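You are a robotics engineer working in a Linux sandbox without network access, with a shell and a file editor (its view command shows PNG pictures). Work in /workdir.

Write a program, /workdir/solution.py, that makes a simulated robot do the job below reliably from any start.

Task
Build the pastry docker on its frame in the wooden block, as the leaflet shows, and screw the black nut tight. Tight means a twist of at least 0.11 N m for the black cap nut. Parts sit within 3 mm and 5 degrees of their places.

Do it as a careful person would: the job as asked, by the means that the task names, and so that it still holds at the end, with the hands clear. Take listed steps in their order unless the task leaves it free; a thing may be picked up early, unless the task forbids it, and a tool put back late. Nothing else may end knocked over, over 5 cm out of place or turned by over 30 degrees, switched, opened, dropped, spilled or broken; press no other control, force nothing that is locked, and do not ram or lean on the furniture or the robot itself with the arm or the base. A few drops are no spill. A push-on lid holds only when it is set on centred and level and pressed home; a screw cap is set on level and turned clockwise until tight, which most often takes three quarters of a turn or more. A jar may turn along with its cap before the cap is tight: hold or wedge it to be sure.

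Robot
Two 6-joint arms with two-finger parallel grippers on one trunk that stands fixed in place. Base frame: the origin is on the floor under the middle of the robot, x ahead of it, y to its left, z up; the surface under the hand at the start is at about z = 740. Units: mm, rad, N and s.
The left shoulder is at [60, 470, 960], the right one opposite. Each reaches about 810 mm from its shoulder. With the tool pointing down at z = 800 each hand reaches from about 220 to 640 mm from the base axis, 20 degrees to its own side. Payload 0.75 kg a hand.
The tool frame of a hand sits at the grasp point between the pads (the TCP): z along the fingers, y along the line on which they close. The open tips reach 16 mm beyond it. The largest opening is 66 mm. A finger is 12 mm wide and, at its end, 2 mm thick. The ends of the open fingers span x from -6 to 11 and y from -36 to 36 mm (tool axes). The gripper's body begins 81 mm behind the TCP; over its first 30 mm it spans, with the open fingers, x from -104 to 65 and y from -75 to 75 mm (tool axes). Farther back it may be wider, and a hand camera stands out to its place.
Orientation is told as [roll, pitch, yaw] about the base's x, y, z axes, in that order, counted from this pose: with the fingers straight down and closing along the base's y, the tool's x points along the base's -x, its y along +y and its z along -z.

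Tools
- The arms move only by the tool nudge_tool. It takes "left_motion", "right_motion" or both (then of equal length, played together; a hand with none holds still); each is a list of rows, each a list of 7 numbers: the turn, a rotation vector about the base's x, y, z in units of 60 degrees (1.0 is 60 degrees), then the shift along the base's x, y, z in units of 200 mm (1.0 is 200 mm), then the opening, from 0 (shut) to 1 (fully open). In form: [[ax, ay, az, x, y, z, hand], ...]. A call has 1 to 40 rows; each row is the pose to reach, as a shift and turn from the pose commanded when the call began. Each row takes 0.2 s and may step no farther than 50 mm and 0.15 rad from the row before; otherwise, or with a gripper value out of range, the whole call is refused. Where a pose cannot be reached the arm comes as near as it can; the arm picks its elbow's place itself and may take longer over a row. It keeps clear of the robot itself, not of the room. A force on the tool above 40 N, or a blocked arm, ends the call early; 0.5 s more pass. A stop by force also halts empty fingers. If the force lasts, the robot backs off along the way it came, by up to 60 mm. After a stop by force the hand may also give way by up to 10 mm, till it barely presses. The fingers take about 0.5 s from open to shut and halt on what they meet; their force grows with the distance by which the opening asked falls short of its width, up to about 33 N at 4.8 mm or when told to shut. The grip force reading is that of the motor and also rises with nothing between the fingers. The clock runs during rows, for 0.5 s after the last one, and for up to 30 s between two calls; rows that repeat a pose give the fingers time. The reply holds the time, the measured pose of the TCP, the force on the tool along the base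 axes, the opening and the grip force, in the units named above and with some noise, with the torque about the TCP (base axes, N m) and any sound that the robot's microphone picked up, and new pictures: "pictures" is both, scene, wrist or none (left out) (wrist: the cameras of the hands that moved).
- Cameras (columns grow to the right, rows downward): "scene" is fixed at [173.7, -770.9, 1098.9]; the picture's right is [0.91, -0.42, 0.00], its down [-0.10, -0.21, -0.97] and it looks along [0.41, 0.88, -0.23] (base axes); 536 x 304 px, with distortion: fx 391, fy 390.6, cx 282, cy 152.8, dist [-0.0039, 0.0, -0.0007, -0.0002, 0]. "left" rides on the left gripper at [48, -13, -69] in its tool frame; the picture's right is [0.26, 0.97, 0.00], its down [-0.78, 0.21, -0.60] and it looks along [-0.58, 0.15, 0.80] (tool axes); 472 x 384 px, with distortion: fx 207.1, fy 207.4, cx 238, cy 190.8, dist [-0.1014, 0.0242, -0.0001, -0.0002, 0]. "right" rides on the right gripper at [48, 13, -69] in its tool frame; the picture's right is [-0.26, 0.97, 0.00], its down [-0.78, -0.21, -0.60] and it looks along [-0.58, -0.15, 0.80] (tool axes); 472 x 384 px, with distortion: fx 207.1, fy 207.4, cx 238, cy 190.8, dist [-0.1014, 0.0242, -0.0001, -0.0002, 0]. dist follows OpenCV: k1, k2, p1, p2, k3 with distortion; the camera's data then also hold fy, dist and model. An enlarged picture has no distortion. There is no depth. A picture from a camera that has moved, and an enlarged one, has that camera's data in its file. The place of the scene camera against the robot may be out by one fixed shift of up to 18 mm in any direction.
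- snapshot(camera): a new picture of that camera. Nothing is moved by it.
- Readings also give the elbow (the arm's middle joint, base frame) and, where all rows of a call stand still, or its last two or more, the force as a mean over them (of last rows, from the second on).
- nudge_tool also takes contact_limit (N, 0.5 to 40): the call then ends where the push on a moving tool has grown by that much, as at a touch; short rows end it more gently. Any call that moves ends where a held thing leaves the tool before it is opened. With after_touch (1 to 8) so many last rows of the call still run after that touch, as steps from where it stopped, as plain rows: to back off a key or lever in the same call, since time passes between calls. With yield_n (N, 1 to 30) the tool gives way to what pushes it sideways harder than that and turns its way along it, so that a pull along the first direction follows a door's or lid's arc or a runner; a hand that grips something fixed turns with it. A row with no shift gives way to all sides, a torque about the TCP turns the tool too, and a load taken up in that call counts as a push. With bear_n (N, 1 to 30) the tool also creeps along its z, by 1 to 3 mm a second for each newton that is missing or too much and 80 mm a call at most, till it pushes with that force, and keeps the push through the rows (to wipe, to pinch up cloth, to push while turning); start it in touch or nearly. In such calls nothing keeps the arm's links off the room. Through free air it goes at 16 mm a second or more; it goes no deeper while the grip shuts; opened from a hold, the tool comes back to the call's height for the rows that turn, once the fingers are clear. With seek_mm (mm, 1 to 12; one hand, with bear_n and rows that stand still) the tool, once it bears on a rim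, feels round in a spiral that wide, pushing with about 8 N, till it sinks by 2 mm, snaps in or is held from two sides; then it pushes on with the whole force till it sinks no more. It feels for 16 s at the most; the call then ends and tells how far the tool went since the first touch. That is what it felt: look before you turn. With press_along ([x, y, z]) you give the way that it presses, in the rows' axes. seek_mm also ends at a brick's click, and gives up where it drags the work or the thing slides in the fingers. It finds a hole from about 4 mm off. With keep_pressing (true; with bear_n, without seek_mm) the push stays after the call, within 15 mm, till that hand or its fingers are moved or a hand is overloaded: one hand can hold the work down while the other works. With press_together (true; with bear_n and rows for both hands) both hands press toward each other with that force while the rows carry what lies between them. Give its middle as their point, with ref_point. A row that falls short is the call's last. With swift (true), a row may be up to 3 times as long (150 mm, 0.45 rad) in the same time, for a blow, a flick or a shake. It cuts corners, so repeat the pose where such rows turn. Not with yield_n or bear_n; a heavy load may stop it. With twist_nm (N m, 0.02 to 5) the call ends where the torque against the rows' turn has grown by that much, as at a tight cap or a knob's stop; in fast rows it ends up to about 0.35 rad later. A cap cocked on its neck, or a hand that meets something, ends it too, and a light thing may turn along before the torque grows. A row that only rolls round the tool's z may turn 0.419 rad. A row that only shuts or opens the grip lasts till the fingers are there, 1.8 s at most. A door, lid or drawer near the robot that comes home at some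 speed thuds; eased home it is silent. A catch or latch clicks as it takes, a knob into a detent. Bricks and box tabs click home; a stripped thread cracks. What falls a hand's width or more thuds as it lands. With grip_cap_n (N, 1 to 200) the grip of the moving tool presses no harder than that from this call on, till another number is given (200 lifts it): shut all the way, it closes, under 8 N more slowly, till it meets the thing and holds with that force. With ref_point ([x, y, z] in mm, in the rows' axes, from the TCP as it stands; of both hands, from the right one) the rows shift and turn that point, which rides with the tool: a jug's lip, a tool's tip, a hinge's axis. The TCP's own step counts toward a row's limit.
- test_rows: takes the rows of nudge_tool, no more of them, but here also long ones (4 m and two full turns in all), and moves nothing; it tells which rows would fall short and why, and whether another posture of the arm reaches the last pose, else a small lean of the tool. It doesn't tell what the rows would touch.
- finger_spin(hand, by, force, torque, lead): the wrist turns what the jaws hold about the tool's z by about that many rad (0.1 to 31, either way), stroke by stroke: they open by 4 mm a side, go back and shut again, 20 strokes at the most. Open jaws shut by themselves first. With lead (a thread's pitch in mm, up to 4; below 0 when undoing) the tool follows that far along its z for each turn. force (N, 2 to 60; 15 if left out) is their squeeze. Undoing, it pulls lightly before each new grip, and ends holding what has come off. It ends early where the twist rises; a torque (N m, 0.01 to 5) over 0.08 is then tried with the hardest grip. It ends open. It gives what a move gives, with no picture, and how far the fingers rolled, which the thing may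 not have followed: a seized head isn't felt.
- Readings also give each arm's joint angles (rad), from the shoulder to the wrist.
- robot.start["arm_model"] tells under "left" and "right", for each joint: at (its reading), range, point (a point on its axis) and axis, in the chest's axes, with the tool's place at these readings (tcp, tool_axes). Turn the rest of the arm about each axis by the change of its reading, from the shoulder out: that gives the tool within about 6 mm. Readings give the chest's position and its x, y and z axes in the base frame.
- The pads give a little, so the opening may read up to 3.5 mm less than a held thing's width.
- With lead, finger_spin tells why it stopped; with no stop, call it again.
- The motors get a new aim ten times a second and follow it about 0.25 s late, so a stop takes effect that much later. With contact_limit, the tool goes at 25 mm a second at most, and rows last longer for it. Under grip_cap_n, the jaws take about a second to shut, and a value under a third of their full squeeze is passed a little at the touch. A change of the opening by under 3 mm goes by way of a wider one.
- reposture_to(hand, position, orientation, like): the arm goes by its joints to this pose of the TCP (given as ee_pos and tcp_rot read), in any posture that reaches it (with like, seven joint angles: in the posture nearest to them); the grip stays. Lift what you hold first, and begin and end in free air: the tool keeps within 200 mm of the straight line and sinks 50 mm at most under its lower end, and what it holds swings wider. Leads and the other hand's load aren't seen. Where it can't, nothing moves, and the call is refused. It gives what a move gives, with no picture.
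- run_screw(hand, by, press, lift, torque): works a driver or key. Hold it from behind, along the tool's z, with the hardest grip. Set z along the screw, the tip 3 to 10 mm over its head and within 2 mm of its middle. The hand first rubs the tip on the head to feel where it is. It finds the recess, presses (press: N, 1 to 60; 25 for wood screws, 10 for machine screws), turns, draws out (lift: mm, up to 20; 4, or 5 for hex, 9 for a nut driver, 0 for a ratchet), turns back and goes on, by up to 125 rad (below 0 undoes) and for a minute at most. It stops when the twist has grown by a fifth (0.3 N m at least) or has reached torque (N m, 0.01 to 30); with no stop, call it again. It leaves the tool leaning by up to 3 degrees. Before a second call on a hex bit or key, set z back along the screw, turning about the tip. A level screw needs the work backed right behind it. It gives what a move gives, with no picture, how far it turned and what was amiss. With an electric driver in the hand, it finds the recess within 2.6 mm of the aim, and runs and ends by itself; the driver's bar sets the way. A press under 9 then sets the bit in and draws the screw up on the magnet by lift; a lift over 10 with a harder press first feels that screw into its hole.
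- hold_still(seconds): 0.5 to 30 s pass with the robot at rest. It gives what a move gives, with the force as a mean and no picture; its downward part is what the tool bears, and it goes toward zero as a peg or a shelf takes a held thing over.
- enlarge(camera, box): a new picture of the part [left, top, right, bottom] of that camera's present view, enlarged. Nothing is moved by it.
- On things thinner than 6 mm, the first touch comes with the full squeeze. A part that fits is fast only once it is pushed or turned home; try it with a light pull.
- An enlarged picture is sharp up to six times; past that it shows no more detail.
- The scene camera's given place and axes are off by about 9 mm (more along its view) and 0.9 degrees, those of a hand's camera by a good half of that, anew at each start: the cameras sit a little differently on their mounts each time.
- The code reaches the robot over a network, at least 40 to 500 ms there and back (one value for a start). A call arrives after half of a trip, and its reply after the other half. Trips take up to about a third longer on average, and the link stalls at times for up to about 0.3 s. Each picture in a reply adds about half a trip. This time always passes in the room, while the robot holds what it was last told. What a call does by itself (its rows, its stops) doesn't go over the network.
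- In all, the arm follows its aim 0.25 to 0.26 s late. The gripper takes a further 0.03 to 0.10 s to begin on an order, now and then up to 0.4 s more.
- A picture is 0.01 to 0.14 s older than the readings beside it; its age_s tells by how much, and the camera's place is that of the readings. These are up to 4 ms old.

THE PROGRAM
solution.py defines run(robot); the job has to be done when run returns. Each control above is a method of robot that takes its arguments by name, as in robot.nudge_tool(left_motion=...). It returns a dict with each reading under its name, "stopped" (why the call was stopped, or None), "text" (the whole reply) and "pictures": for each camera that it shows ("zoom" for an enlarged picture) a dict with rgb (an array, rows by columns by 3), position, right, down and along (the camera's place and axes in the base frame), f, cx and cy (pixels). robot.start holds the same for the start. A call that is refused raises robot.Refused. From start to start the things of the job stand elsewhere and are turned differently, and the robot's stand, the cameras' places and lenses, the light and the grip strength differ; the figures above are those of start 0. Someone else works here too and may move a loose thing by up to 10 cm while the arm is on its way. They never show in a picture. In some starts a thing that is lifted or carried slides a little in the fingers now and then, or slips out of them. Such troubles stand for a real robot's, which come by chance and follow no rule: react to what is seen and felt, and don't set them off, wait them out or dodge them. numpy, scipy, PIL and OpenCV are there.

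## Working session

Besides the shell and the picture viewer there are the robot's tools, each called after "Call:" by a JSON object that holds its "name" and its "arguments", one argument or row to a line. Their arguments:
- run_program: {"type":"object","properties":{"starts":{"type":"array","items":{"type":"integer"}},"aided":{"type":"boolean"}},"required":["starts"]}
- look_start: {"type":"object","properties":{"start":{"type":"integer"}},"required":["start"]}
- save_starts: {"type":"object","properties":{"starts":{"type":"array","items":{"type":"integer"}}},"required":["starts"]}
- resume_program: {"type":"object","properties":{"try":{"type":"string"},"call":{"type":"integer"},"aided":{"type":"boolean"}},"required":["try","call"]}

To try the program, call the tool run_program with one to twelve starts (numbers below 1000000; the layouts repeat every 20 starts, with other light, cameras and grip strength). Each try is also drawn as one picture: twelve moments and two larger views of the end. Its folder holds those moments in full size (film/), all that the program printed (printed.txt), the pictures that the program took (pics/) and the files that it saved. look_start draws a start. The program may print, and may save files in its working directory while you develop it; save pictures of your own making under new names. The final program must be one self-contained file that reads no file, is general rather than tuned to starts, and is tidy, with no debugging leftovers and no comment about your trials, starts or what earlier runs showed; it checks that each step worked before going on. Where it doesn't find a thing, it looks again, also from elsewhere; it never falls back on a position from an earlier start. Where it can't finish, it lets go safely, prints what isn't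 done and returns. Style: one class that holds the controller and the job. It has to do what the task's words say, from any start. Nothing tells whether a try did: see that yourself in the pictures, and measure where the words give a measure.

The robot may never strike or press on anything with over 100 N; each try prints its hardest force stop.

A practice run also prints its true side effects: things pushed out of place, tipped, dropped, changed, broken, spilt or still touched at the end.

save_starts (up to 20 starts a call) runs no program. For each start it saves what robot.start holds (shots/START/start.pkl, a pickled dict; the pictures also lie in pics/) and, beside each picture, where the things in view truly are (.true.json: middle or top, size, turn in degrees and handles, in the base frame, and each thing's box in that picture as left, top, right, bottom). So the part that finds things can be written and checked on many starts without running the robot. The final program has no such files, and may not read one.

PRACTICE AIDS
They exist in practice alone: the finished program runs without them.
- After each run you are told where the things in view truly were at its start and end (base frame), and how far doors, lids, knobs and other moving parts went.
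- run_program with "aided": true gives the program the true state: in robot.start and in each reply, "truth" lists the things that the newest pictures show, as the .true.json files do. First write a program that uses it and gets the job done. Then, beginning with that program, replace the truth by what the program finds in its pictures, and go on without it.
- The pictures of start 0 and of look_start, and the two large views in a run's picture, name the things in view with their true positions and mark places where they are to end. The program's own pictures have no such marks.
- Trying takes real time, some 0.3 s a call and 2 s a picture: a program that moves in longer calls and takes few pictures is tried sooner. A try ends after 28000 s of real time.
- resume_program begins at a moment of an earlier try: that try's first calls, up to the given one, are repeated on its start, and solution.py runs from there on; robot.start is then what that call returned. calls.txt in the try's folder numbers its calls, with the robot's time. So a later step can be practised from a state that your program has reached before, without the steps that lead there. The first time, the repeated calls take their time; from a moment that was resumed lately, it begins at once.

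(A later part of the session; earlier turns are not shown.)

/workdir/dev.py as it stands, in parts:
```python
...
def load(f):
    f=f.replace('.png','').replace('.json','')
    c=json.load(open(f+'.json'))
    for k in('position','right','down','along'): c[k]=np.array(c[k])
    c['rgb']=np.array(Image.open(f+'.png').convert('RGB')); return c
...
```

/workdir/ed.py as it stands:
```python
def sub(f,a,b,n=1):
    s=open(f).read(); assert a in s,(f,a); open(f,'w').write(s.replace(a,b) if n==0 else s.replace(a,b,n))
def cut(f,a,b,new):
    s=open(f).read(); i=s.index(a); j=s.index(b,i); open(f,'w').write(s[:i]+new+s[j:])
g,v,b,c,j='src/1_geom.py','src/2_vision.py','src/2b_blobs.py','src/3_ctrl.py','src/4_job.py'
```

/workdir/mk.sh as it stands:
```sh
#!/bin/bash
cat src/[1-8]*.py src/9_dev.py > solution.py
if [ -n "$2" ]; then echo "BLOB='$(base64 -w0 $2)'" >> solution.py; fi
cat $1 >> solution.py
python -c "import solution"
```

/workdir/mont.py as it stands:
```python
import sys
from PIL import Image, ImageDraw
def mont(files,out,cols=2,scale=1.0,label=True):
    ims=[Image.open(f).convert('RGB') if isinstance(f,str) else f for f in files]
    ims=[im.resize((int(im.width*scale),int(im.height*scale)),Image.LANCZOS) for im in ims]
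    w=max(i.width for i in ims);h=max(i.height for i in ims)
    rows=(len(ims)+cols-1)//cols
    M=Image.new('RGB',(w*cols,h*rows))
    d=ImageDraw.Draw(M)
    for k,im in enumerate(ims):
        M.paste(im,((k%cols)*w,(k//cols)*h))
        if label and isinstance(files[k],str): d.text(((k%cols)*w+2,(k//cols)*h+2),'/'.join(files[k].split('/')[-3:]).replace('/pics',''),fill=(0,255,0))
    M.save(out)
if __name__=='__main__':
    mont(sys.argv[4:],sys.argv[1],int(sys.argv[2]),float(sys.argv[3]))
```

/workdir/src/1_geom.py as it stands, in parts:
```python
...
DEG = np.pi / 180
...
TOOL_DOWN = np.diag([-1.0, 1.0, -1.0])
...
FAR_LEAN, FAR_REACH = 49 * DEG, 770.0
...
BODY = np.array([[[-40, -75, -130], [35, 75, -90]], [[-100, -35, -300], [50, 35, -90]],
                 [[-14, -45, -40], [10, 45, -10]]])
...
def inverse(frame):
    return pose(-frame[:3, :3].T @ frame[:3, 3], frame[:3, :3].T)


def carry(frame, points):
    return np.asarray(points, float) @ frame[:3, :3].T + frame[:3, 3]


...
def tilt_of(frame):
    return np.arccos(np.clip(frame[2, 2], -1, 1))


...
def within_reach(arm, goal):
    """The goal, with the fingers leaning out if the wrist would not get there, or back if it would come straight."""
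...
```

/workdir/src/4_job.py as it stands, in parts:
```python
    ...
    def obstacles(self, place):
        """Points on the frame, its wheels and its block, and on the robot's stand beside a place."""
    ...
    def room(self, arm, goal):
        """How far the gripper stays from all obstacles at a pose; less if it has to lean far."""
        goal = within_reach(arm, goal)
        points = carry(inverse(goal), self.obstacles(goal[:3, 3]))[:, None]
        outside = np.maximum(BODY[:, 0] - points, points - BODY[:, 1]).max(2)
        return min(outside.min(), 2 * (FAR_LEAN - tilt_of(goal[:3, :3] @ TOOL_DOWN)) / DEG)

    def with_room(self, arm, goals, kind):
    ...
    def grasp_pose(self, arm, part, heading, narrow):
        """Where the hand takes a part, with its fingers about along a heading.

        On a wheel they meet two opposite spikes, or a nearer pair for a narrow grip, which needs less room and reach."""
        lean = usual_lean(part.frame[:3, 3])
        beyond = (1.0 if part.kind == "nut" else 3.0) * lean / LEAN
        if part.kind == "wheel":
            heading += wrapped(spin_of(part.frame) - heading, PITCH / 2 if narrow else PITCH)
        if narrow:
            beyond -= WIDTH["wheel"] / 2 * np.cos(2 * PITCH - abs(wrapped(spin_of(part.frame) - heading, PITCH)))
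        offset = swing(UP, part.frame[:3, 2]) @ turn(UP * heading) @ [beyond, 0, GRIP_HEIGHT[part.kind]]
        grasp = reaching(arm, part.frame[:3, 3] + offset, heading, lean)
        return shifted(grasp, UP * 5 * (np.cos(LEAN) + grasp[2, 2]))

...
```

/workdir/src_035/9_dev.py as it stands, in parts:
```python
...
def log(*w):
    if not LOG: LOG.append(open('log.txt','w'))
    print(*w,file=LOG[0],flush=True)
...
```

```bash
cd /workdir && cat x16.py; cat roommap.py; cat src/9_dev.py; cat x8.py
```

```text
class Clumsy(Dev):
    drops=None; pending=False
    def hover(s,held):
        kind=ORDER[s.level]; arm=s.builder
        s.drops=s.drops or {}
        if kind!='wheel' or s.drops.get(s.level,0)>=2: return super().hover(held)
        s.drops[s.level]=s.drops.get(s.level,0)+1
        a=s.rng.uniform(0,6.3); r=s.rng.uniform(2,14)
        s.glide(arm,shifted(s.over_tip(held,s.rng.uniform(10,40)),[r*np.cos(a),r*np.sin(a),0]))
        s.set_opening(arm,66.); s.note('DROP',s.level); s.pending=s.astray=True
        raise KeyError
    def thread(s,kind,held):
        try: return super().thread(kind,held)
        except KeyError: return False
    def scan(s,arm,point,distance):
        r=super().scan(arm,point,distance)
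        if s.pending:
            w=[t for t in s.robot.truth if 'wheel' in t['name'] and not(abs(t['centre'][2]-754)<1.5 and abs(t['centre'][1])>160) and not (t['centre'][2]>785 and t['tilt']%180<4)]
            for t in w: s.note('LANDED',t['centre'],t['tilt']); s.pending=False
        return r
    def fetch(s,kind):
        n=s.robot.n; r=super().fetch(kind)
        if kind=='wheel' and s.drops and s.level in s.drops: s.note('RECOVERED',s.robot.n-n)
        return r
    def fit_nut(s): pass
def run(robot):
    d=Clumsy(robot); d.rng=np.random.default_rng(int(abs(robot.start['left_ee_pos'][0])*10)+int(robot.start['pictures']['left']['rgb'].sum())%1000)
    try: d.run()
    finally: d.dump()
from solution import *
class R: start=pickle.load(open('shots/4/start.pkl','rb'))
d=Docker(R); d.tip=SimpleNamespace(frame=pose([536,64.5,865.5])); d.handle=np.array([536,-50.,818]); d.level=int(__import__('sys').argv[1])
kind=__import__('sys').argv[2]
sides=DEG*np.array([0,15,-15,30,-30,45,-45,60,-60])
xs=[200,250,310,460,500,540,580,615,640,665,690]
print('     '+''.join('%11d'%x for x in xs))
for y in (400,170,135,110,90,70,50,0,-50,-90,-135):
    row=''
    for x in xs:
        if 470<x<605 and abs(y)<120: row+='          #'; continue
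        arm=d.arms[0] if y>-5 else d.arms[1]
        part=SimpleNamespace(kind=kind,frame=pose([x,y,740.],turn(UP*0.1)))
        h=d.grasp_heading(arm,part); gs=[d.grasp_pose(arm,part,h+s,kind=='wheel' and not d.reaches(arm,part.frame[:3,3])) for s in sides]; r=np.array([d.room(arm,q) for q in gs])
        k=np.argmax(r>min(r.max(),8)-3)
        row+='%11s'%('-' if r.max()<-13 else '%d/%d/%d'%(min(r[k],9),round((h+sides[k])/DEG),np.degrees(np.arcsin(-gs[k][2,0]))))
    print('%5d'%y+row)

import pickle, time
from PIL import Image
np.set_printoptions(precision=2, suppress=True, linewidth=220)
LOG=[]
def log(*w):
    if not LOG: LOG.append(open('log.txt','w'))
    print(*w,file=LOG[0],flush=True)
class Spy:
    def __init__(s, robot):
        s.robot=robot; s.start=robot.start; s.Refused=robot.Refused; s.n=0; s.t=0; s.truth=robot.start.get('truth'); s.log=[]
    def __getattr__(s, name):
        def f(**k):
            r=getattr(s.robot,name)(**k); s.n+=1; s.t=r.get('time',s.t)
            if r.get('truth'): s.truth=r['truth']
            s.log.append((s.n,name,k,{a:b for a,b in r.items() if a not in('pictures','text')}))
            if r.get('stopped'): log('  [%d] STOPPED'%s.n,name,r['stopped'])
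            extra=[l for l in r['text'].split('\n') if not l.startswith(('time','left_','right_','chest','left joints','right joints')) and 'it has an f' not in l and l.strip()] if name not in('snapshot',) else []
            if extra: log('  [%d] %s:'%(s.n,name),' | '.join(extra)[:400])
            return r
        return f
class Dev(Docker):
    def __init__(s, robot):
        s.fits=[]
        super().__init__(Spy(robot))
    def note(s,*w):
        if w[0]=='=== LEVEL': s.save('level%d'%w[1])
        log('[%d %.0fs]'%(s.robot.n,s.robot.t),*[round(x,2) if isinstance(x,float) else x for x in w])
    def seen(s,view,kind,frame,score):
        s.note('seen',kind,frame[:3,3],'axis',np.degrees(frame[:2,2]),'score',float(score))
        if kind in WIDTH: s.true(kind,frame[:3,3])
        s.fits.append(dict(n=s.robot.n,kind=kind,frame=frame,score=score,cam=view.frame,joints=view.joints,f=view.f,centre=view.centre))
        im=np.clip(view.rgb,0,255).astype('uint8').copy(); Image.fromarray(im).save('raw_%03d.png'%s.robot.n)
        _,px,_,_,outer=traced(view,kind,frame)
        for u,o in zip(px,outer): cv2.circle(im,tuple(np.round(np.clip(u,-99,999)).astype(int)),0 if kind=='tip' else 1,(0,255,0) if o else (0,120,255),-1)
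        cv2.putText(im,'%d %s %.2f'%(s.robot.n,kind,score),(4,376),0,.6,(255,255,255),1)
        Image.fromarray(im).save('fit_%03d_%s.jpg'%(s.robot.n,kind),quality=88)
    def from_tip(s,held):
        w=super().from_tip(held); s.note('from tip',w); return w
    def dump(s):
        pickle.dump(dict(fits=s.fits,log=s.robot.log,arms=[{k:v for k,v in vars(a).items() if k!='lens'} for a in s.arms]),open('log.pkl','wb'))
    def save(s,tag):
        for a in s.arms: a.lens={k:(v if k!='rgb' else np.zeros(v.shape,'uint8')) for k,v in a.lens.items()}
        st={k:v for k,v in vars(s).items() if k not in('robot','fits','reading')}
        open('state_%03d_%s.z'%(s.robot.n,tag),'wb').write(zlib.compress(pickle.dumps((s.robot.n,st))))
    def true(s,kind,near=None):
        c=[t for t in (s.robot.truth or []) if kind in t['name']]
        if c:
            near=s.hand(s.builder)[:3,3] if near is None else near
            t=min(c,key=lambda t:np.linalg.norm(np.array(t['centre'])-near)); s.note('   TRUE',t['name'],t['centre'],'tilt',t.get('tilt'),'yaw',t.get('yaw'))
import zlib,base64
def restore(robot,blob):
    d=Dev.__new__(Dev); d.fits=[]; d.robot=Spy(robot)
    d.robot.n,st=pickle.loads(zlib.decompress(base64.b64decode(blob))); vars(d).update(st)
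    d.take(robot.start if 'left_ee_pos' in robot.start else d.robot.hold_still(seconds=.5)); return d
def run(robot):
    d=Dev(robot)
    try: d.run()
    finally: d.dump()
```

```bash
cd /workdir && python - <<'E'
from ed import *
sub(j,'''        goal = within_reach(arm, goal)
        points = carry(inverse(goal), self.obstacles(goal[:3, 3]))[:, None]
        outside = np.maximum(BODY[:, 0] - points, points - BODY[:, 1]).max(2)
        return min(outside.min(), 2 * (FAR_LEAN - tilt_of(goal[:3, :3] @ TOOL_DOWN)) / DEG)
''','''        reached = within_reach(arm, goal)
        lean = max(tilt_of(frame[:3, :3] @ TOOL_DOWN) for frame in (goal, reached))
        points = carry(inverse(reached), self.obstacles(goal[:3, 3]))[:, None]
        outside = np.maximum(BODY[:, 0] - points, points - BODY[:, 1]).max(2)
        return min(outside.min(), 2 * (FAR_LEAN - lean) / DEG)
''')
sub(j,'''        On a wheel they meet two opposite spikes, or a nearer pair for a narrow grip, which needs less room and reach."""''','''        On a wheel they meet two opposite spikes; a narrow grip takes a nearer pair, and needs less room and reach."""''')
E
./mk.sh x16.py && python roommap.py 6 wheel && python roommap.py 5 spacer
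```

```text
             200        250        310        460        500        540        580        615        640        665        690
  400    9/0/-20    9/0/-20   9/-16/24   9/-10/24    9/-9/24    9/-8/24    9/-8/24    9/-7/24    9/-7/24    9/-7/24    9/-6/24
  170    9/0/-20    9/0/-20   9/-50/24   9/-37/24   9/-34/24   9/-32/24   9/-30/24   9/-28/24   9/-27/24   9/-26/24   9/-25/30
  135    9/0/-20    9/0/-20   9/-53/24   9/-40/24   8/-63/24   9/-92/24   9/-90/24   9/-76/37   6/-30/25   9/-29/28   9/-28/35
  110    9/0/-20    9/0/-20   9/-55/24   9/-31/24          #          #          #  -7/-60/25   7/-62/34   9/-46/31   5/-30/40
   90    9/0/-20    9/0/-20   9/-57/24   9/-19/24          #          #          # -10/-62/28  -1/-48/32   9/-47/40   9/-46/42
   70    9/0/-20    9/0/-20   9/-58/24    9/-4/24          #          #          # -10/-63/32  -1/-65/43   7/-48/44   1/-32/46
   50    9/0/-20    9/0/-20   9/-59/24    9/-1/24          #          #          #  -8/-64/36  -7/-66/52  -6/-50/52          -
    0    9/0/-20    9/0/-20   9/-62/24     9/2/24          #          #          #          -          -          -          -
  -50    9/0/-20    9/0/-20    9/59/24     9/4/24          #          #          #          -   -3/66/47    0/50/45          -
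  -90    9/0/-20    9/0/-20    9/57/24    9/-1/24          #          #          #   -9/77/32   -2/63/37    9/47/37    9/31/43
 -135    9/0/-20    9/0/-20    9/53/24    9/20/24    9/53/24    9/92/24    9/90/26    3/73/24    8/30/26    9/29/28    9/28/34
             200        250        310        460        500        540        580        615        640        665        690
  400    9/0/-20    9/0/-20   9/-16/24   9/-10/24    9/-9/24    9/-8/24    9/-8/24    9/-7/24    9/-7/24    9/-7/24    9/-6/24
  170    9/0/-20    9/0/-20   9/-50/24   9/-37/24   9/-34/24   9/-32/24   9/-30/24   9/-28/24   9/-27/24   9/-26/27   9/-25/34
  135    9/0/-20    9/0/-20   9/-53/24   9/-40/24   9/-63/24   9/-92/24   9/-90/24   9/-76/29   9/-30/25   9/-29/32   9/-28/39
  110    9/0/-20    9/0/-20   9/-55/24   9/-31/24          #          #          #  -5/-75/33   7/-47/30   9/-46/38   8/-30/44
   90    9/0/-20    9/0/-20   9/-57/24   9/-19/24          #          #          #  -7/-77/40   2/-63/40   9/-47/42  -3/-31/50
   70    9/0/-20    9/0/-20   9/-58/24    9/-4/24          #          #          # -11/-63/35   0/-65/46   0/-48/47          -
   50    9/0/-20    9/0/-20   9/-59/24    9/-1/24          #          #          #          -          -          -          -
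    0    9/0/-20    9/0/-20   9/-62/24     9/2/24          #          #          #          -          -          -          -
  -50    9/0/-20    9/0/-20    9/59/24     9/4/24          #          #          #          -   -8/51/43   -8/35/51          -
  -90    9/0/-20    9/0/-20    9/57/24    9/-1/24          #          #          #   -7/77/40    2/63/40    5/32/40   -4/31/51
 -135    9/0/-20    9/0/-20    9/53/24    9/20/24    6/53/24    9/92/24    9/90/24    9/73/27    9/45/26    9/29/32    9/28/40
```

Call:
{"name": "run_program", "arguments": {
  "starts": [1,4,7,10,13,16],
  "aided": true
}}

```text
start 1: the program ran to its end; ended at 895 s after 444 calls; force stops 0; side effects: none; picture: runs/041_start1/film.png
truly, at the start (base frame, mm): spiked wheel middle [508.0, 210.0, 754.0], turned -90.0 degrees; red spacer middle [644.0, -209.0, 754.0], turned -101.0 degrees; spiked wheel middle [529.0, -197.0, 754.0], turned -89.0 degrees; red spacer middle [621.0, 205.0, 754.0], turned -90.0 degrees; spiked wheel middle [616.0, 292.0, 754.0], turned -70.0 degrees; red spacer middle [508.0, -283.0, 754.0], turned -101.0 degrees; spiked wheel middle [617.0, -296.0, 754.0], turned -94.0 degrees; black cap nut middle [511.0, 298.0, 757.0], turned -90.0 degrees; docker frame middle [536.0, -13.0, 817.0], turned -90.0 degrees; wooden assembly block middle [536.0, 0.0, 783.0], turned -90.0 degrees; yellow cutting board middle [566.0, 250.0, 744.0], turned -90.0 degrees
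truly, at the end (base frame, mm): spiked wheel middle [536.0, 65.0, 789.0], turned 91.0 degrees; red spacer middle [535.0, 65.0, 839.0], turned -71.0 degrees; spiked wheel middle [535.0, 65.0, 809.0], turned 163.0 degrees; spiked wheel middle [684.0, 35.0, 745.0], turned -117.0 degrees; spiked wheel middle [535.0, 65.0, 829.0], turned -119.0 degrees; black cap nut middle [511.0, 297.0, 757.0], turned -90.0 degrees; yellow cutting board middle [565.0, 249.0, 744.0], turned -90.0 degrees; yellow cutting board middle [576.0, -247.0, 744.0], turned -101.0 degrees; docker frame middle [536.0, -13.0, 817.0], turned -90.0 degrees
Not done: a wheel lies under the frame or too far behind it, where the hand has no room. Still to fit: wheel, nut.

start 4: the program ran to its end; ended at 839 s after 494 calls; force stops 0; side effects: none; picture: runs/041_start4/film.png
truly, at the start (base frame, mm): spiked wheel middle [507.0, 217.0, 754.0], turned -94.0 degrees; red spacer middle [627.0, -182.0, 754.0], turned -90.0 degrees; spiked wheel middle [512.0, -193.0, 754.0], turned -78.0 degrees; red spacer middle [619.0, 205.0, 754.0], turned -94.0 degrees; spiked wheel middle [620.0, 292.0, 754.0], turned -74.0 degrees; red spacer middle [507.0, -281.0, 754.0], turned -90.0 degrees; spiked wheel middle [617.0, -272.0, 754.0], turned -83.0 degrees; black cap nut middle [515.0, 305.0, 757.0], turned -94.0 degrees; docker frame middle [536.0, -13.0, 817.0], turned -90.0 degrees; wooden assembly block middle [536.0, 0.0, 783.0], turned -90.0 degrees; yellow cutting board middle [567.0, 253.0, 744.0], turned -94.0 degrees
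truly, at the end (base frame, mm): spiked wheel middle [650.0, 29.0, 745.0], turned 64.0 degrees; red spacer middle [532.0, 64.0, 839.0], turned -59.0 degrees; spiked wheel middle [532.0, 64.0, 829.0], turned -177.0 degrees; red spacer middle [533.0, 64.0, 799.0], turned -103.0 degrees; spiked wheel middle [533.0, 65.0, 789.0], turned 11.0 degrees; red spacer middle [532.0, 64.0, 819.0], turned -59.0 degrees; spiked wheel middle [532.0, 64.0, 809.0], turned 121.0 degrees; yellow cutting board middle [565.0, 249.0, 744.0], turned -95.0 degrees; yellow cutting board middle [567.0, -232.0, 744.0], turned -90.0 degrees; docker frame middle [534.0, -14.0, 817.0], turned -89.0 degrees; wooden assembly block middle [534.0, -1.0, 783.0], turned -89.0 degrees
Not done: a wheel lies under the frame or too far behind it, where the hand has no room. Still to fit: wheel, nut.

start 7: the program ran to its end; ended at 743 s after 354 calls; force stops 0; side effects: none; picture: runs/041_start7/film.png
truly, at the start (base frame, mm): spiked wheel middle [508.0, 210.0, 754.0], turned -90.0 degrees; red spacer middle [619.0, -184.0, 754.0], turned -81.0 degrees; spiked wheel middle [506.0, -211.0, 754.0], turned -69.0 degrees; red spacer middle [621.0, 205.0, 754.0], turned -90.0 degrees; spiked wheel middle [616.0, 292.0, 754.0], turned -70.0 degrees; red spacer middle [515.0, -299.0, 754.0], turned -81.0 degrees; spiked wheel middle [622.0, -275.0, 754.0], turned -74.0 degrees; black cap nut middle [511.0, 298.0, 757.0], turned -90.0 degrees; docker frame middle [536.0, -13.0, 817.0], turned -90.0 degrees; yellow cutting board middle [566.0, 250.0, 744.0], turned -90.0 degrees; wooden assembly block middle [536.0, 0.0, 783.0], turned -90.0 degrees; yellow cutting board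 middle [567.0, -243.0, 744.0], turned -81.0 degrees
truly, at the end (base frame, mm): spiked wheel middle [537.0, 66.0, 789.0], turned -120.0 degrees; red spacer middle [619.0, -184.0, 754.0], turned -81.0 degrees; spiked wheel middle [631.0, 25.0, 745.0], turned -62.0 degrees; spiked wheel middle [536.0, 66.0, 809.0], turned -90.0 degrees; red spacer middle [536.0, 66.0, 819.0], turned -48.0 degrees; spiked wheel middle [585.0, 19.0, 773.0], turned 60.0 degrees; black cap nut middle [511.0, 298.0, 757.0], turned -90.0 degrees; yellow cutting board middle [566.0, 250.0, 744.0], turned -90.0 degrees; yellow cutting board middle [567.0, -242.0, 744.0], turned -81.0 degrees; docker frame middle [536.0, -13.0, 817.0], turned -90.0 degrees; wooden assembly block middle [536.0, 0.0, 783.0], turned -90.0 degrees
Not done: a wheel lies under the frame or too far behind it, where the hand has no room. Still to fit: wheel, spacer, wheel, nut.

start 10: the program ran to its end; ended at 635 s after 325 calls; force stops 0; side effects: none; picture: runs/041_start10/film.png
truly, at the start (base frame, mm): spiked wheel middle [507.0, 209.0, 754.0], turned -97.0 degrees; red spacer middle [632.0, -197.0, 754.0], turned -92.0 degrees; spiked wheel middle [517.0, -202.0, 754.0], turned -80.0 degrees; red spacer middle [618.0, 191.0, 754.0], turned -97.0 degrees; spiked wheel middle [623.0, 278.0, 754.0], turned -77.0 degrees; red spacer middle [508.0, -290.0, 754.0], turned -92.0 degrees; spiked wheel middle [618.0, -286.0, 754.0], turned -85.0 degrees; black cap nut middle [520.0, 296.0, 757.0], turned -97.0 degrees; docker frame middle [536.0, -13.0, 817.0], turned -90.0 degrees; wooden assembly block middle [536.0, 0.0, 783.0], turned -90.0 degrees; yellow cutting board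 middle [570.0, -244.0, 744.0], turned -92.0 degrees
truly, at the end (base frame, mm): spiked wheel middle [233.0, -88.0, 745.0], turned -39.0 degrees; red spacer middle [632.0, -197.0, 754.0], turned -92.0 degrees; spiked wheel middle [661.0, 22.0, 745.0], turned -146.0 degrees; red spacer middle [537.0, 65.0, 799.0], turned -142.0 degrees; spiked wheel middle [537.0, 66.0, 789.0], turned -123.0 degrees; red spacer middle [537.0, 66.0, 819.0], turned -60.0 degrees; spiked wheel middle [537.0, 66.0, 809.0], turned 0.0 degrees; yellow cutting board middle [570.0, -244.0, 744.0], turned -92.0 degrees; yellow cutting board middle [575.0, 241.0, 744.0], turned -95.0 degrees; docker frame middle [536.0, -13.0, 817.0], turned -90.0 degrees; wooden assembly block middle [536.0, 0.0, 783.0], turned -90.0 degrees
Not done: a wheel lies under the frame or too far behind it, where the hand has no room. Still to fit: wheel, spacer, wheel, nut.

start 13: the program ran to its end; ended at 878 s after 499 calls; force stops 0; side effects: none; picture: runs/041_start13/film.png
truly, at the start (base frame, mm): spiked wheel middle [508.0, 210.0, 754.0], turned -90.0 degrees; red spacer middle [626.0, -200.0, 754.0], turned -90.0 degrees; spiked wheel middle [511.0, -210.0, 754.0], turned -78.0 degrees; red spacer middle [621.0, 205.0, 754.0], turned -90.0 degrees; spiked wheel middle [616.0, 292.0, 754.0], turned -70.0 degrees; red spacer middle [506.0, -298.0, 754.0], turned -90.0 degrees; spiked wheel middle [616.0, -290.0, 754.0], turned -83.0 degrees; black cap nut middle [511.0, 298.0, 757.0], turned -90.0 degrees; docker frame middle [536.0, -13.0, 817.0], turned -90.0 degrees; wooden assembly block middle [536.0, 0.0, 783.0], turned -90.0 degrees; yellow cutting board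 middle [566.0, -250.0, 744.0], turned -90.0 degrees
truly, at the end (base frame, mm): spiked wheel middle [535.0, 65.0, 849.0], turned 93.0 degrees; red spacer middle [535.0, 65.0, 839.0], turned -57.0 degrees; spiked wheel middle [536.0, 65.0, 809.0], turned 162.0 degrees; red spacer middle [536.0, 65.0, 799.0], turned -136.0 degrees; spiked wheel middle [535.0, 65.0, 789.0], turned 36.0 degrees; red spacer middle [536.0, 65.0, 819.0], turned -48.0 degrees; spiked wheel middle [535.0, 65.0, 829.0], turned 119.0 degrees; black cap nut middle [508.0, 293.0, 757.0], turned -91.0 degrees; yellow cutting board middle [562.0, 244.0, 744.0], turned -91.0 degrees; yellow cutting board middle [566.0, -250.0, 744.0], turned -90.0 degrees; docker frame middle [536.0, -13.0, 817.0], turned -90.0 degrees
The docker is built and its nut is tight.

start 16: the program ran to its end; ended at 701 s after 358 calls; force stops 0; side effects: none; picture: runs/041_start16/film.png
truly, at the start (base frame, mm): spiked wheel middle [508.0, 210.0, 754.0], turned -90.0 degrees; red spacer middle [635.0, -203.0, 754.0], turned -94.0 degrees; spiked wheel middle [520.0, -205.0, 754.0], turned -82.0 degrees; red spacer middle [621.0, 205.0, 754.0], turned -90.0 degrees; spiked wheel middle [616.0, 292.0, 754.0], turned -70.0 degrees; red spacer middle [509.0, -292.0, 754.0], turned -94.0 degrees; spiked wheel middle [619.0, -292.0, 754.0], turned -87.0 degrees; black cap nut middle [511.0, 298.0, 757.0], turned -90.0 degrees; docker frame middle [536.0, -13.0, 817.0], turned -90.0 degrees; wooden assembly block middle [536.0, 0.0, 783.0], turned -90.0 degrees; yellow cutting board middle [566.0, 250.0, 744.0], turned -90.0 degrees; yellow cutting board middle [572.0, -248.0,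 744.0], turned -94.0 degrees
truly, at the end (base frame, mm): spiked wheel middle [536.0, 65.0, 789.0], turned 88.0 degrees; red spacer middle [635.0, -203.0, 754.0], turned -94.0 degrees; spiked wheel middle [535.0, 66.0, 809.0], turned -62.0 degrees; red spacer middle [536.0, 66.0, 799.0], turned -125.0 degrees; spiked wheel middle [698.0, 43.0, 745.0], turned 65.0 degrees; red spacer middle [535.0, 66.0, 819.0], turned -61.0 degrees; spiked wheel middle [489.0, 353.0, 750.0], turned 92.0 degrees; black cap nut middle [511.0, 300.0, 757.0], turned -90.0 degrees; yellow cutting board middle [565.0, 252.0, 744.0], turned -90.0 degrees; yellow cutting board middle [572.0, -249.0, 744.0], turned -94.0 degrees; docker frame middle [536.0, -13.0, 817.0], turned -90.0 degrees; wooden assembly block middle [536.0, 0.0, 783.0], turned -90.0 degrees
Not done: a wheel lies under the frame or too far behind it, where the hand has no room. Still to fit: wheel, spacer, wheel, nut.
```

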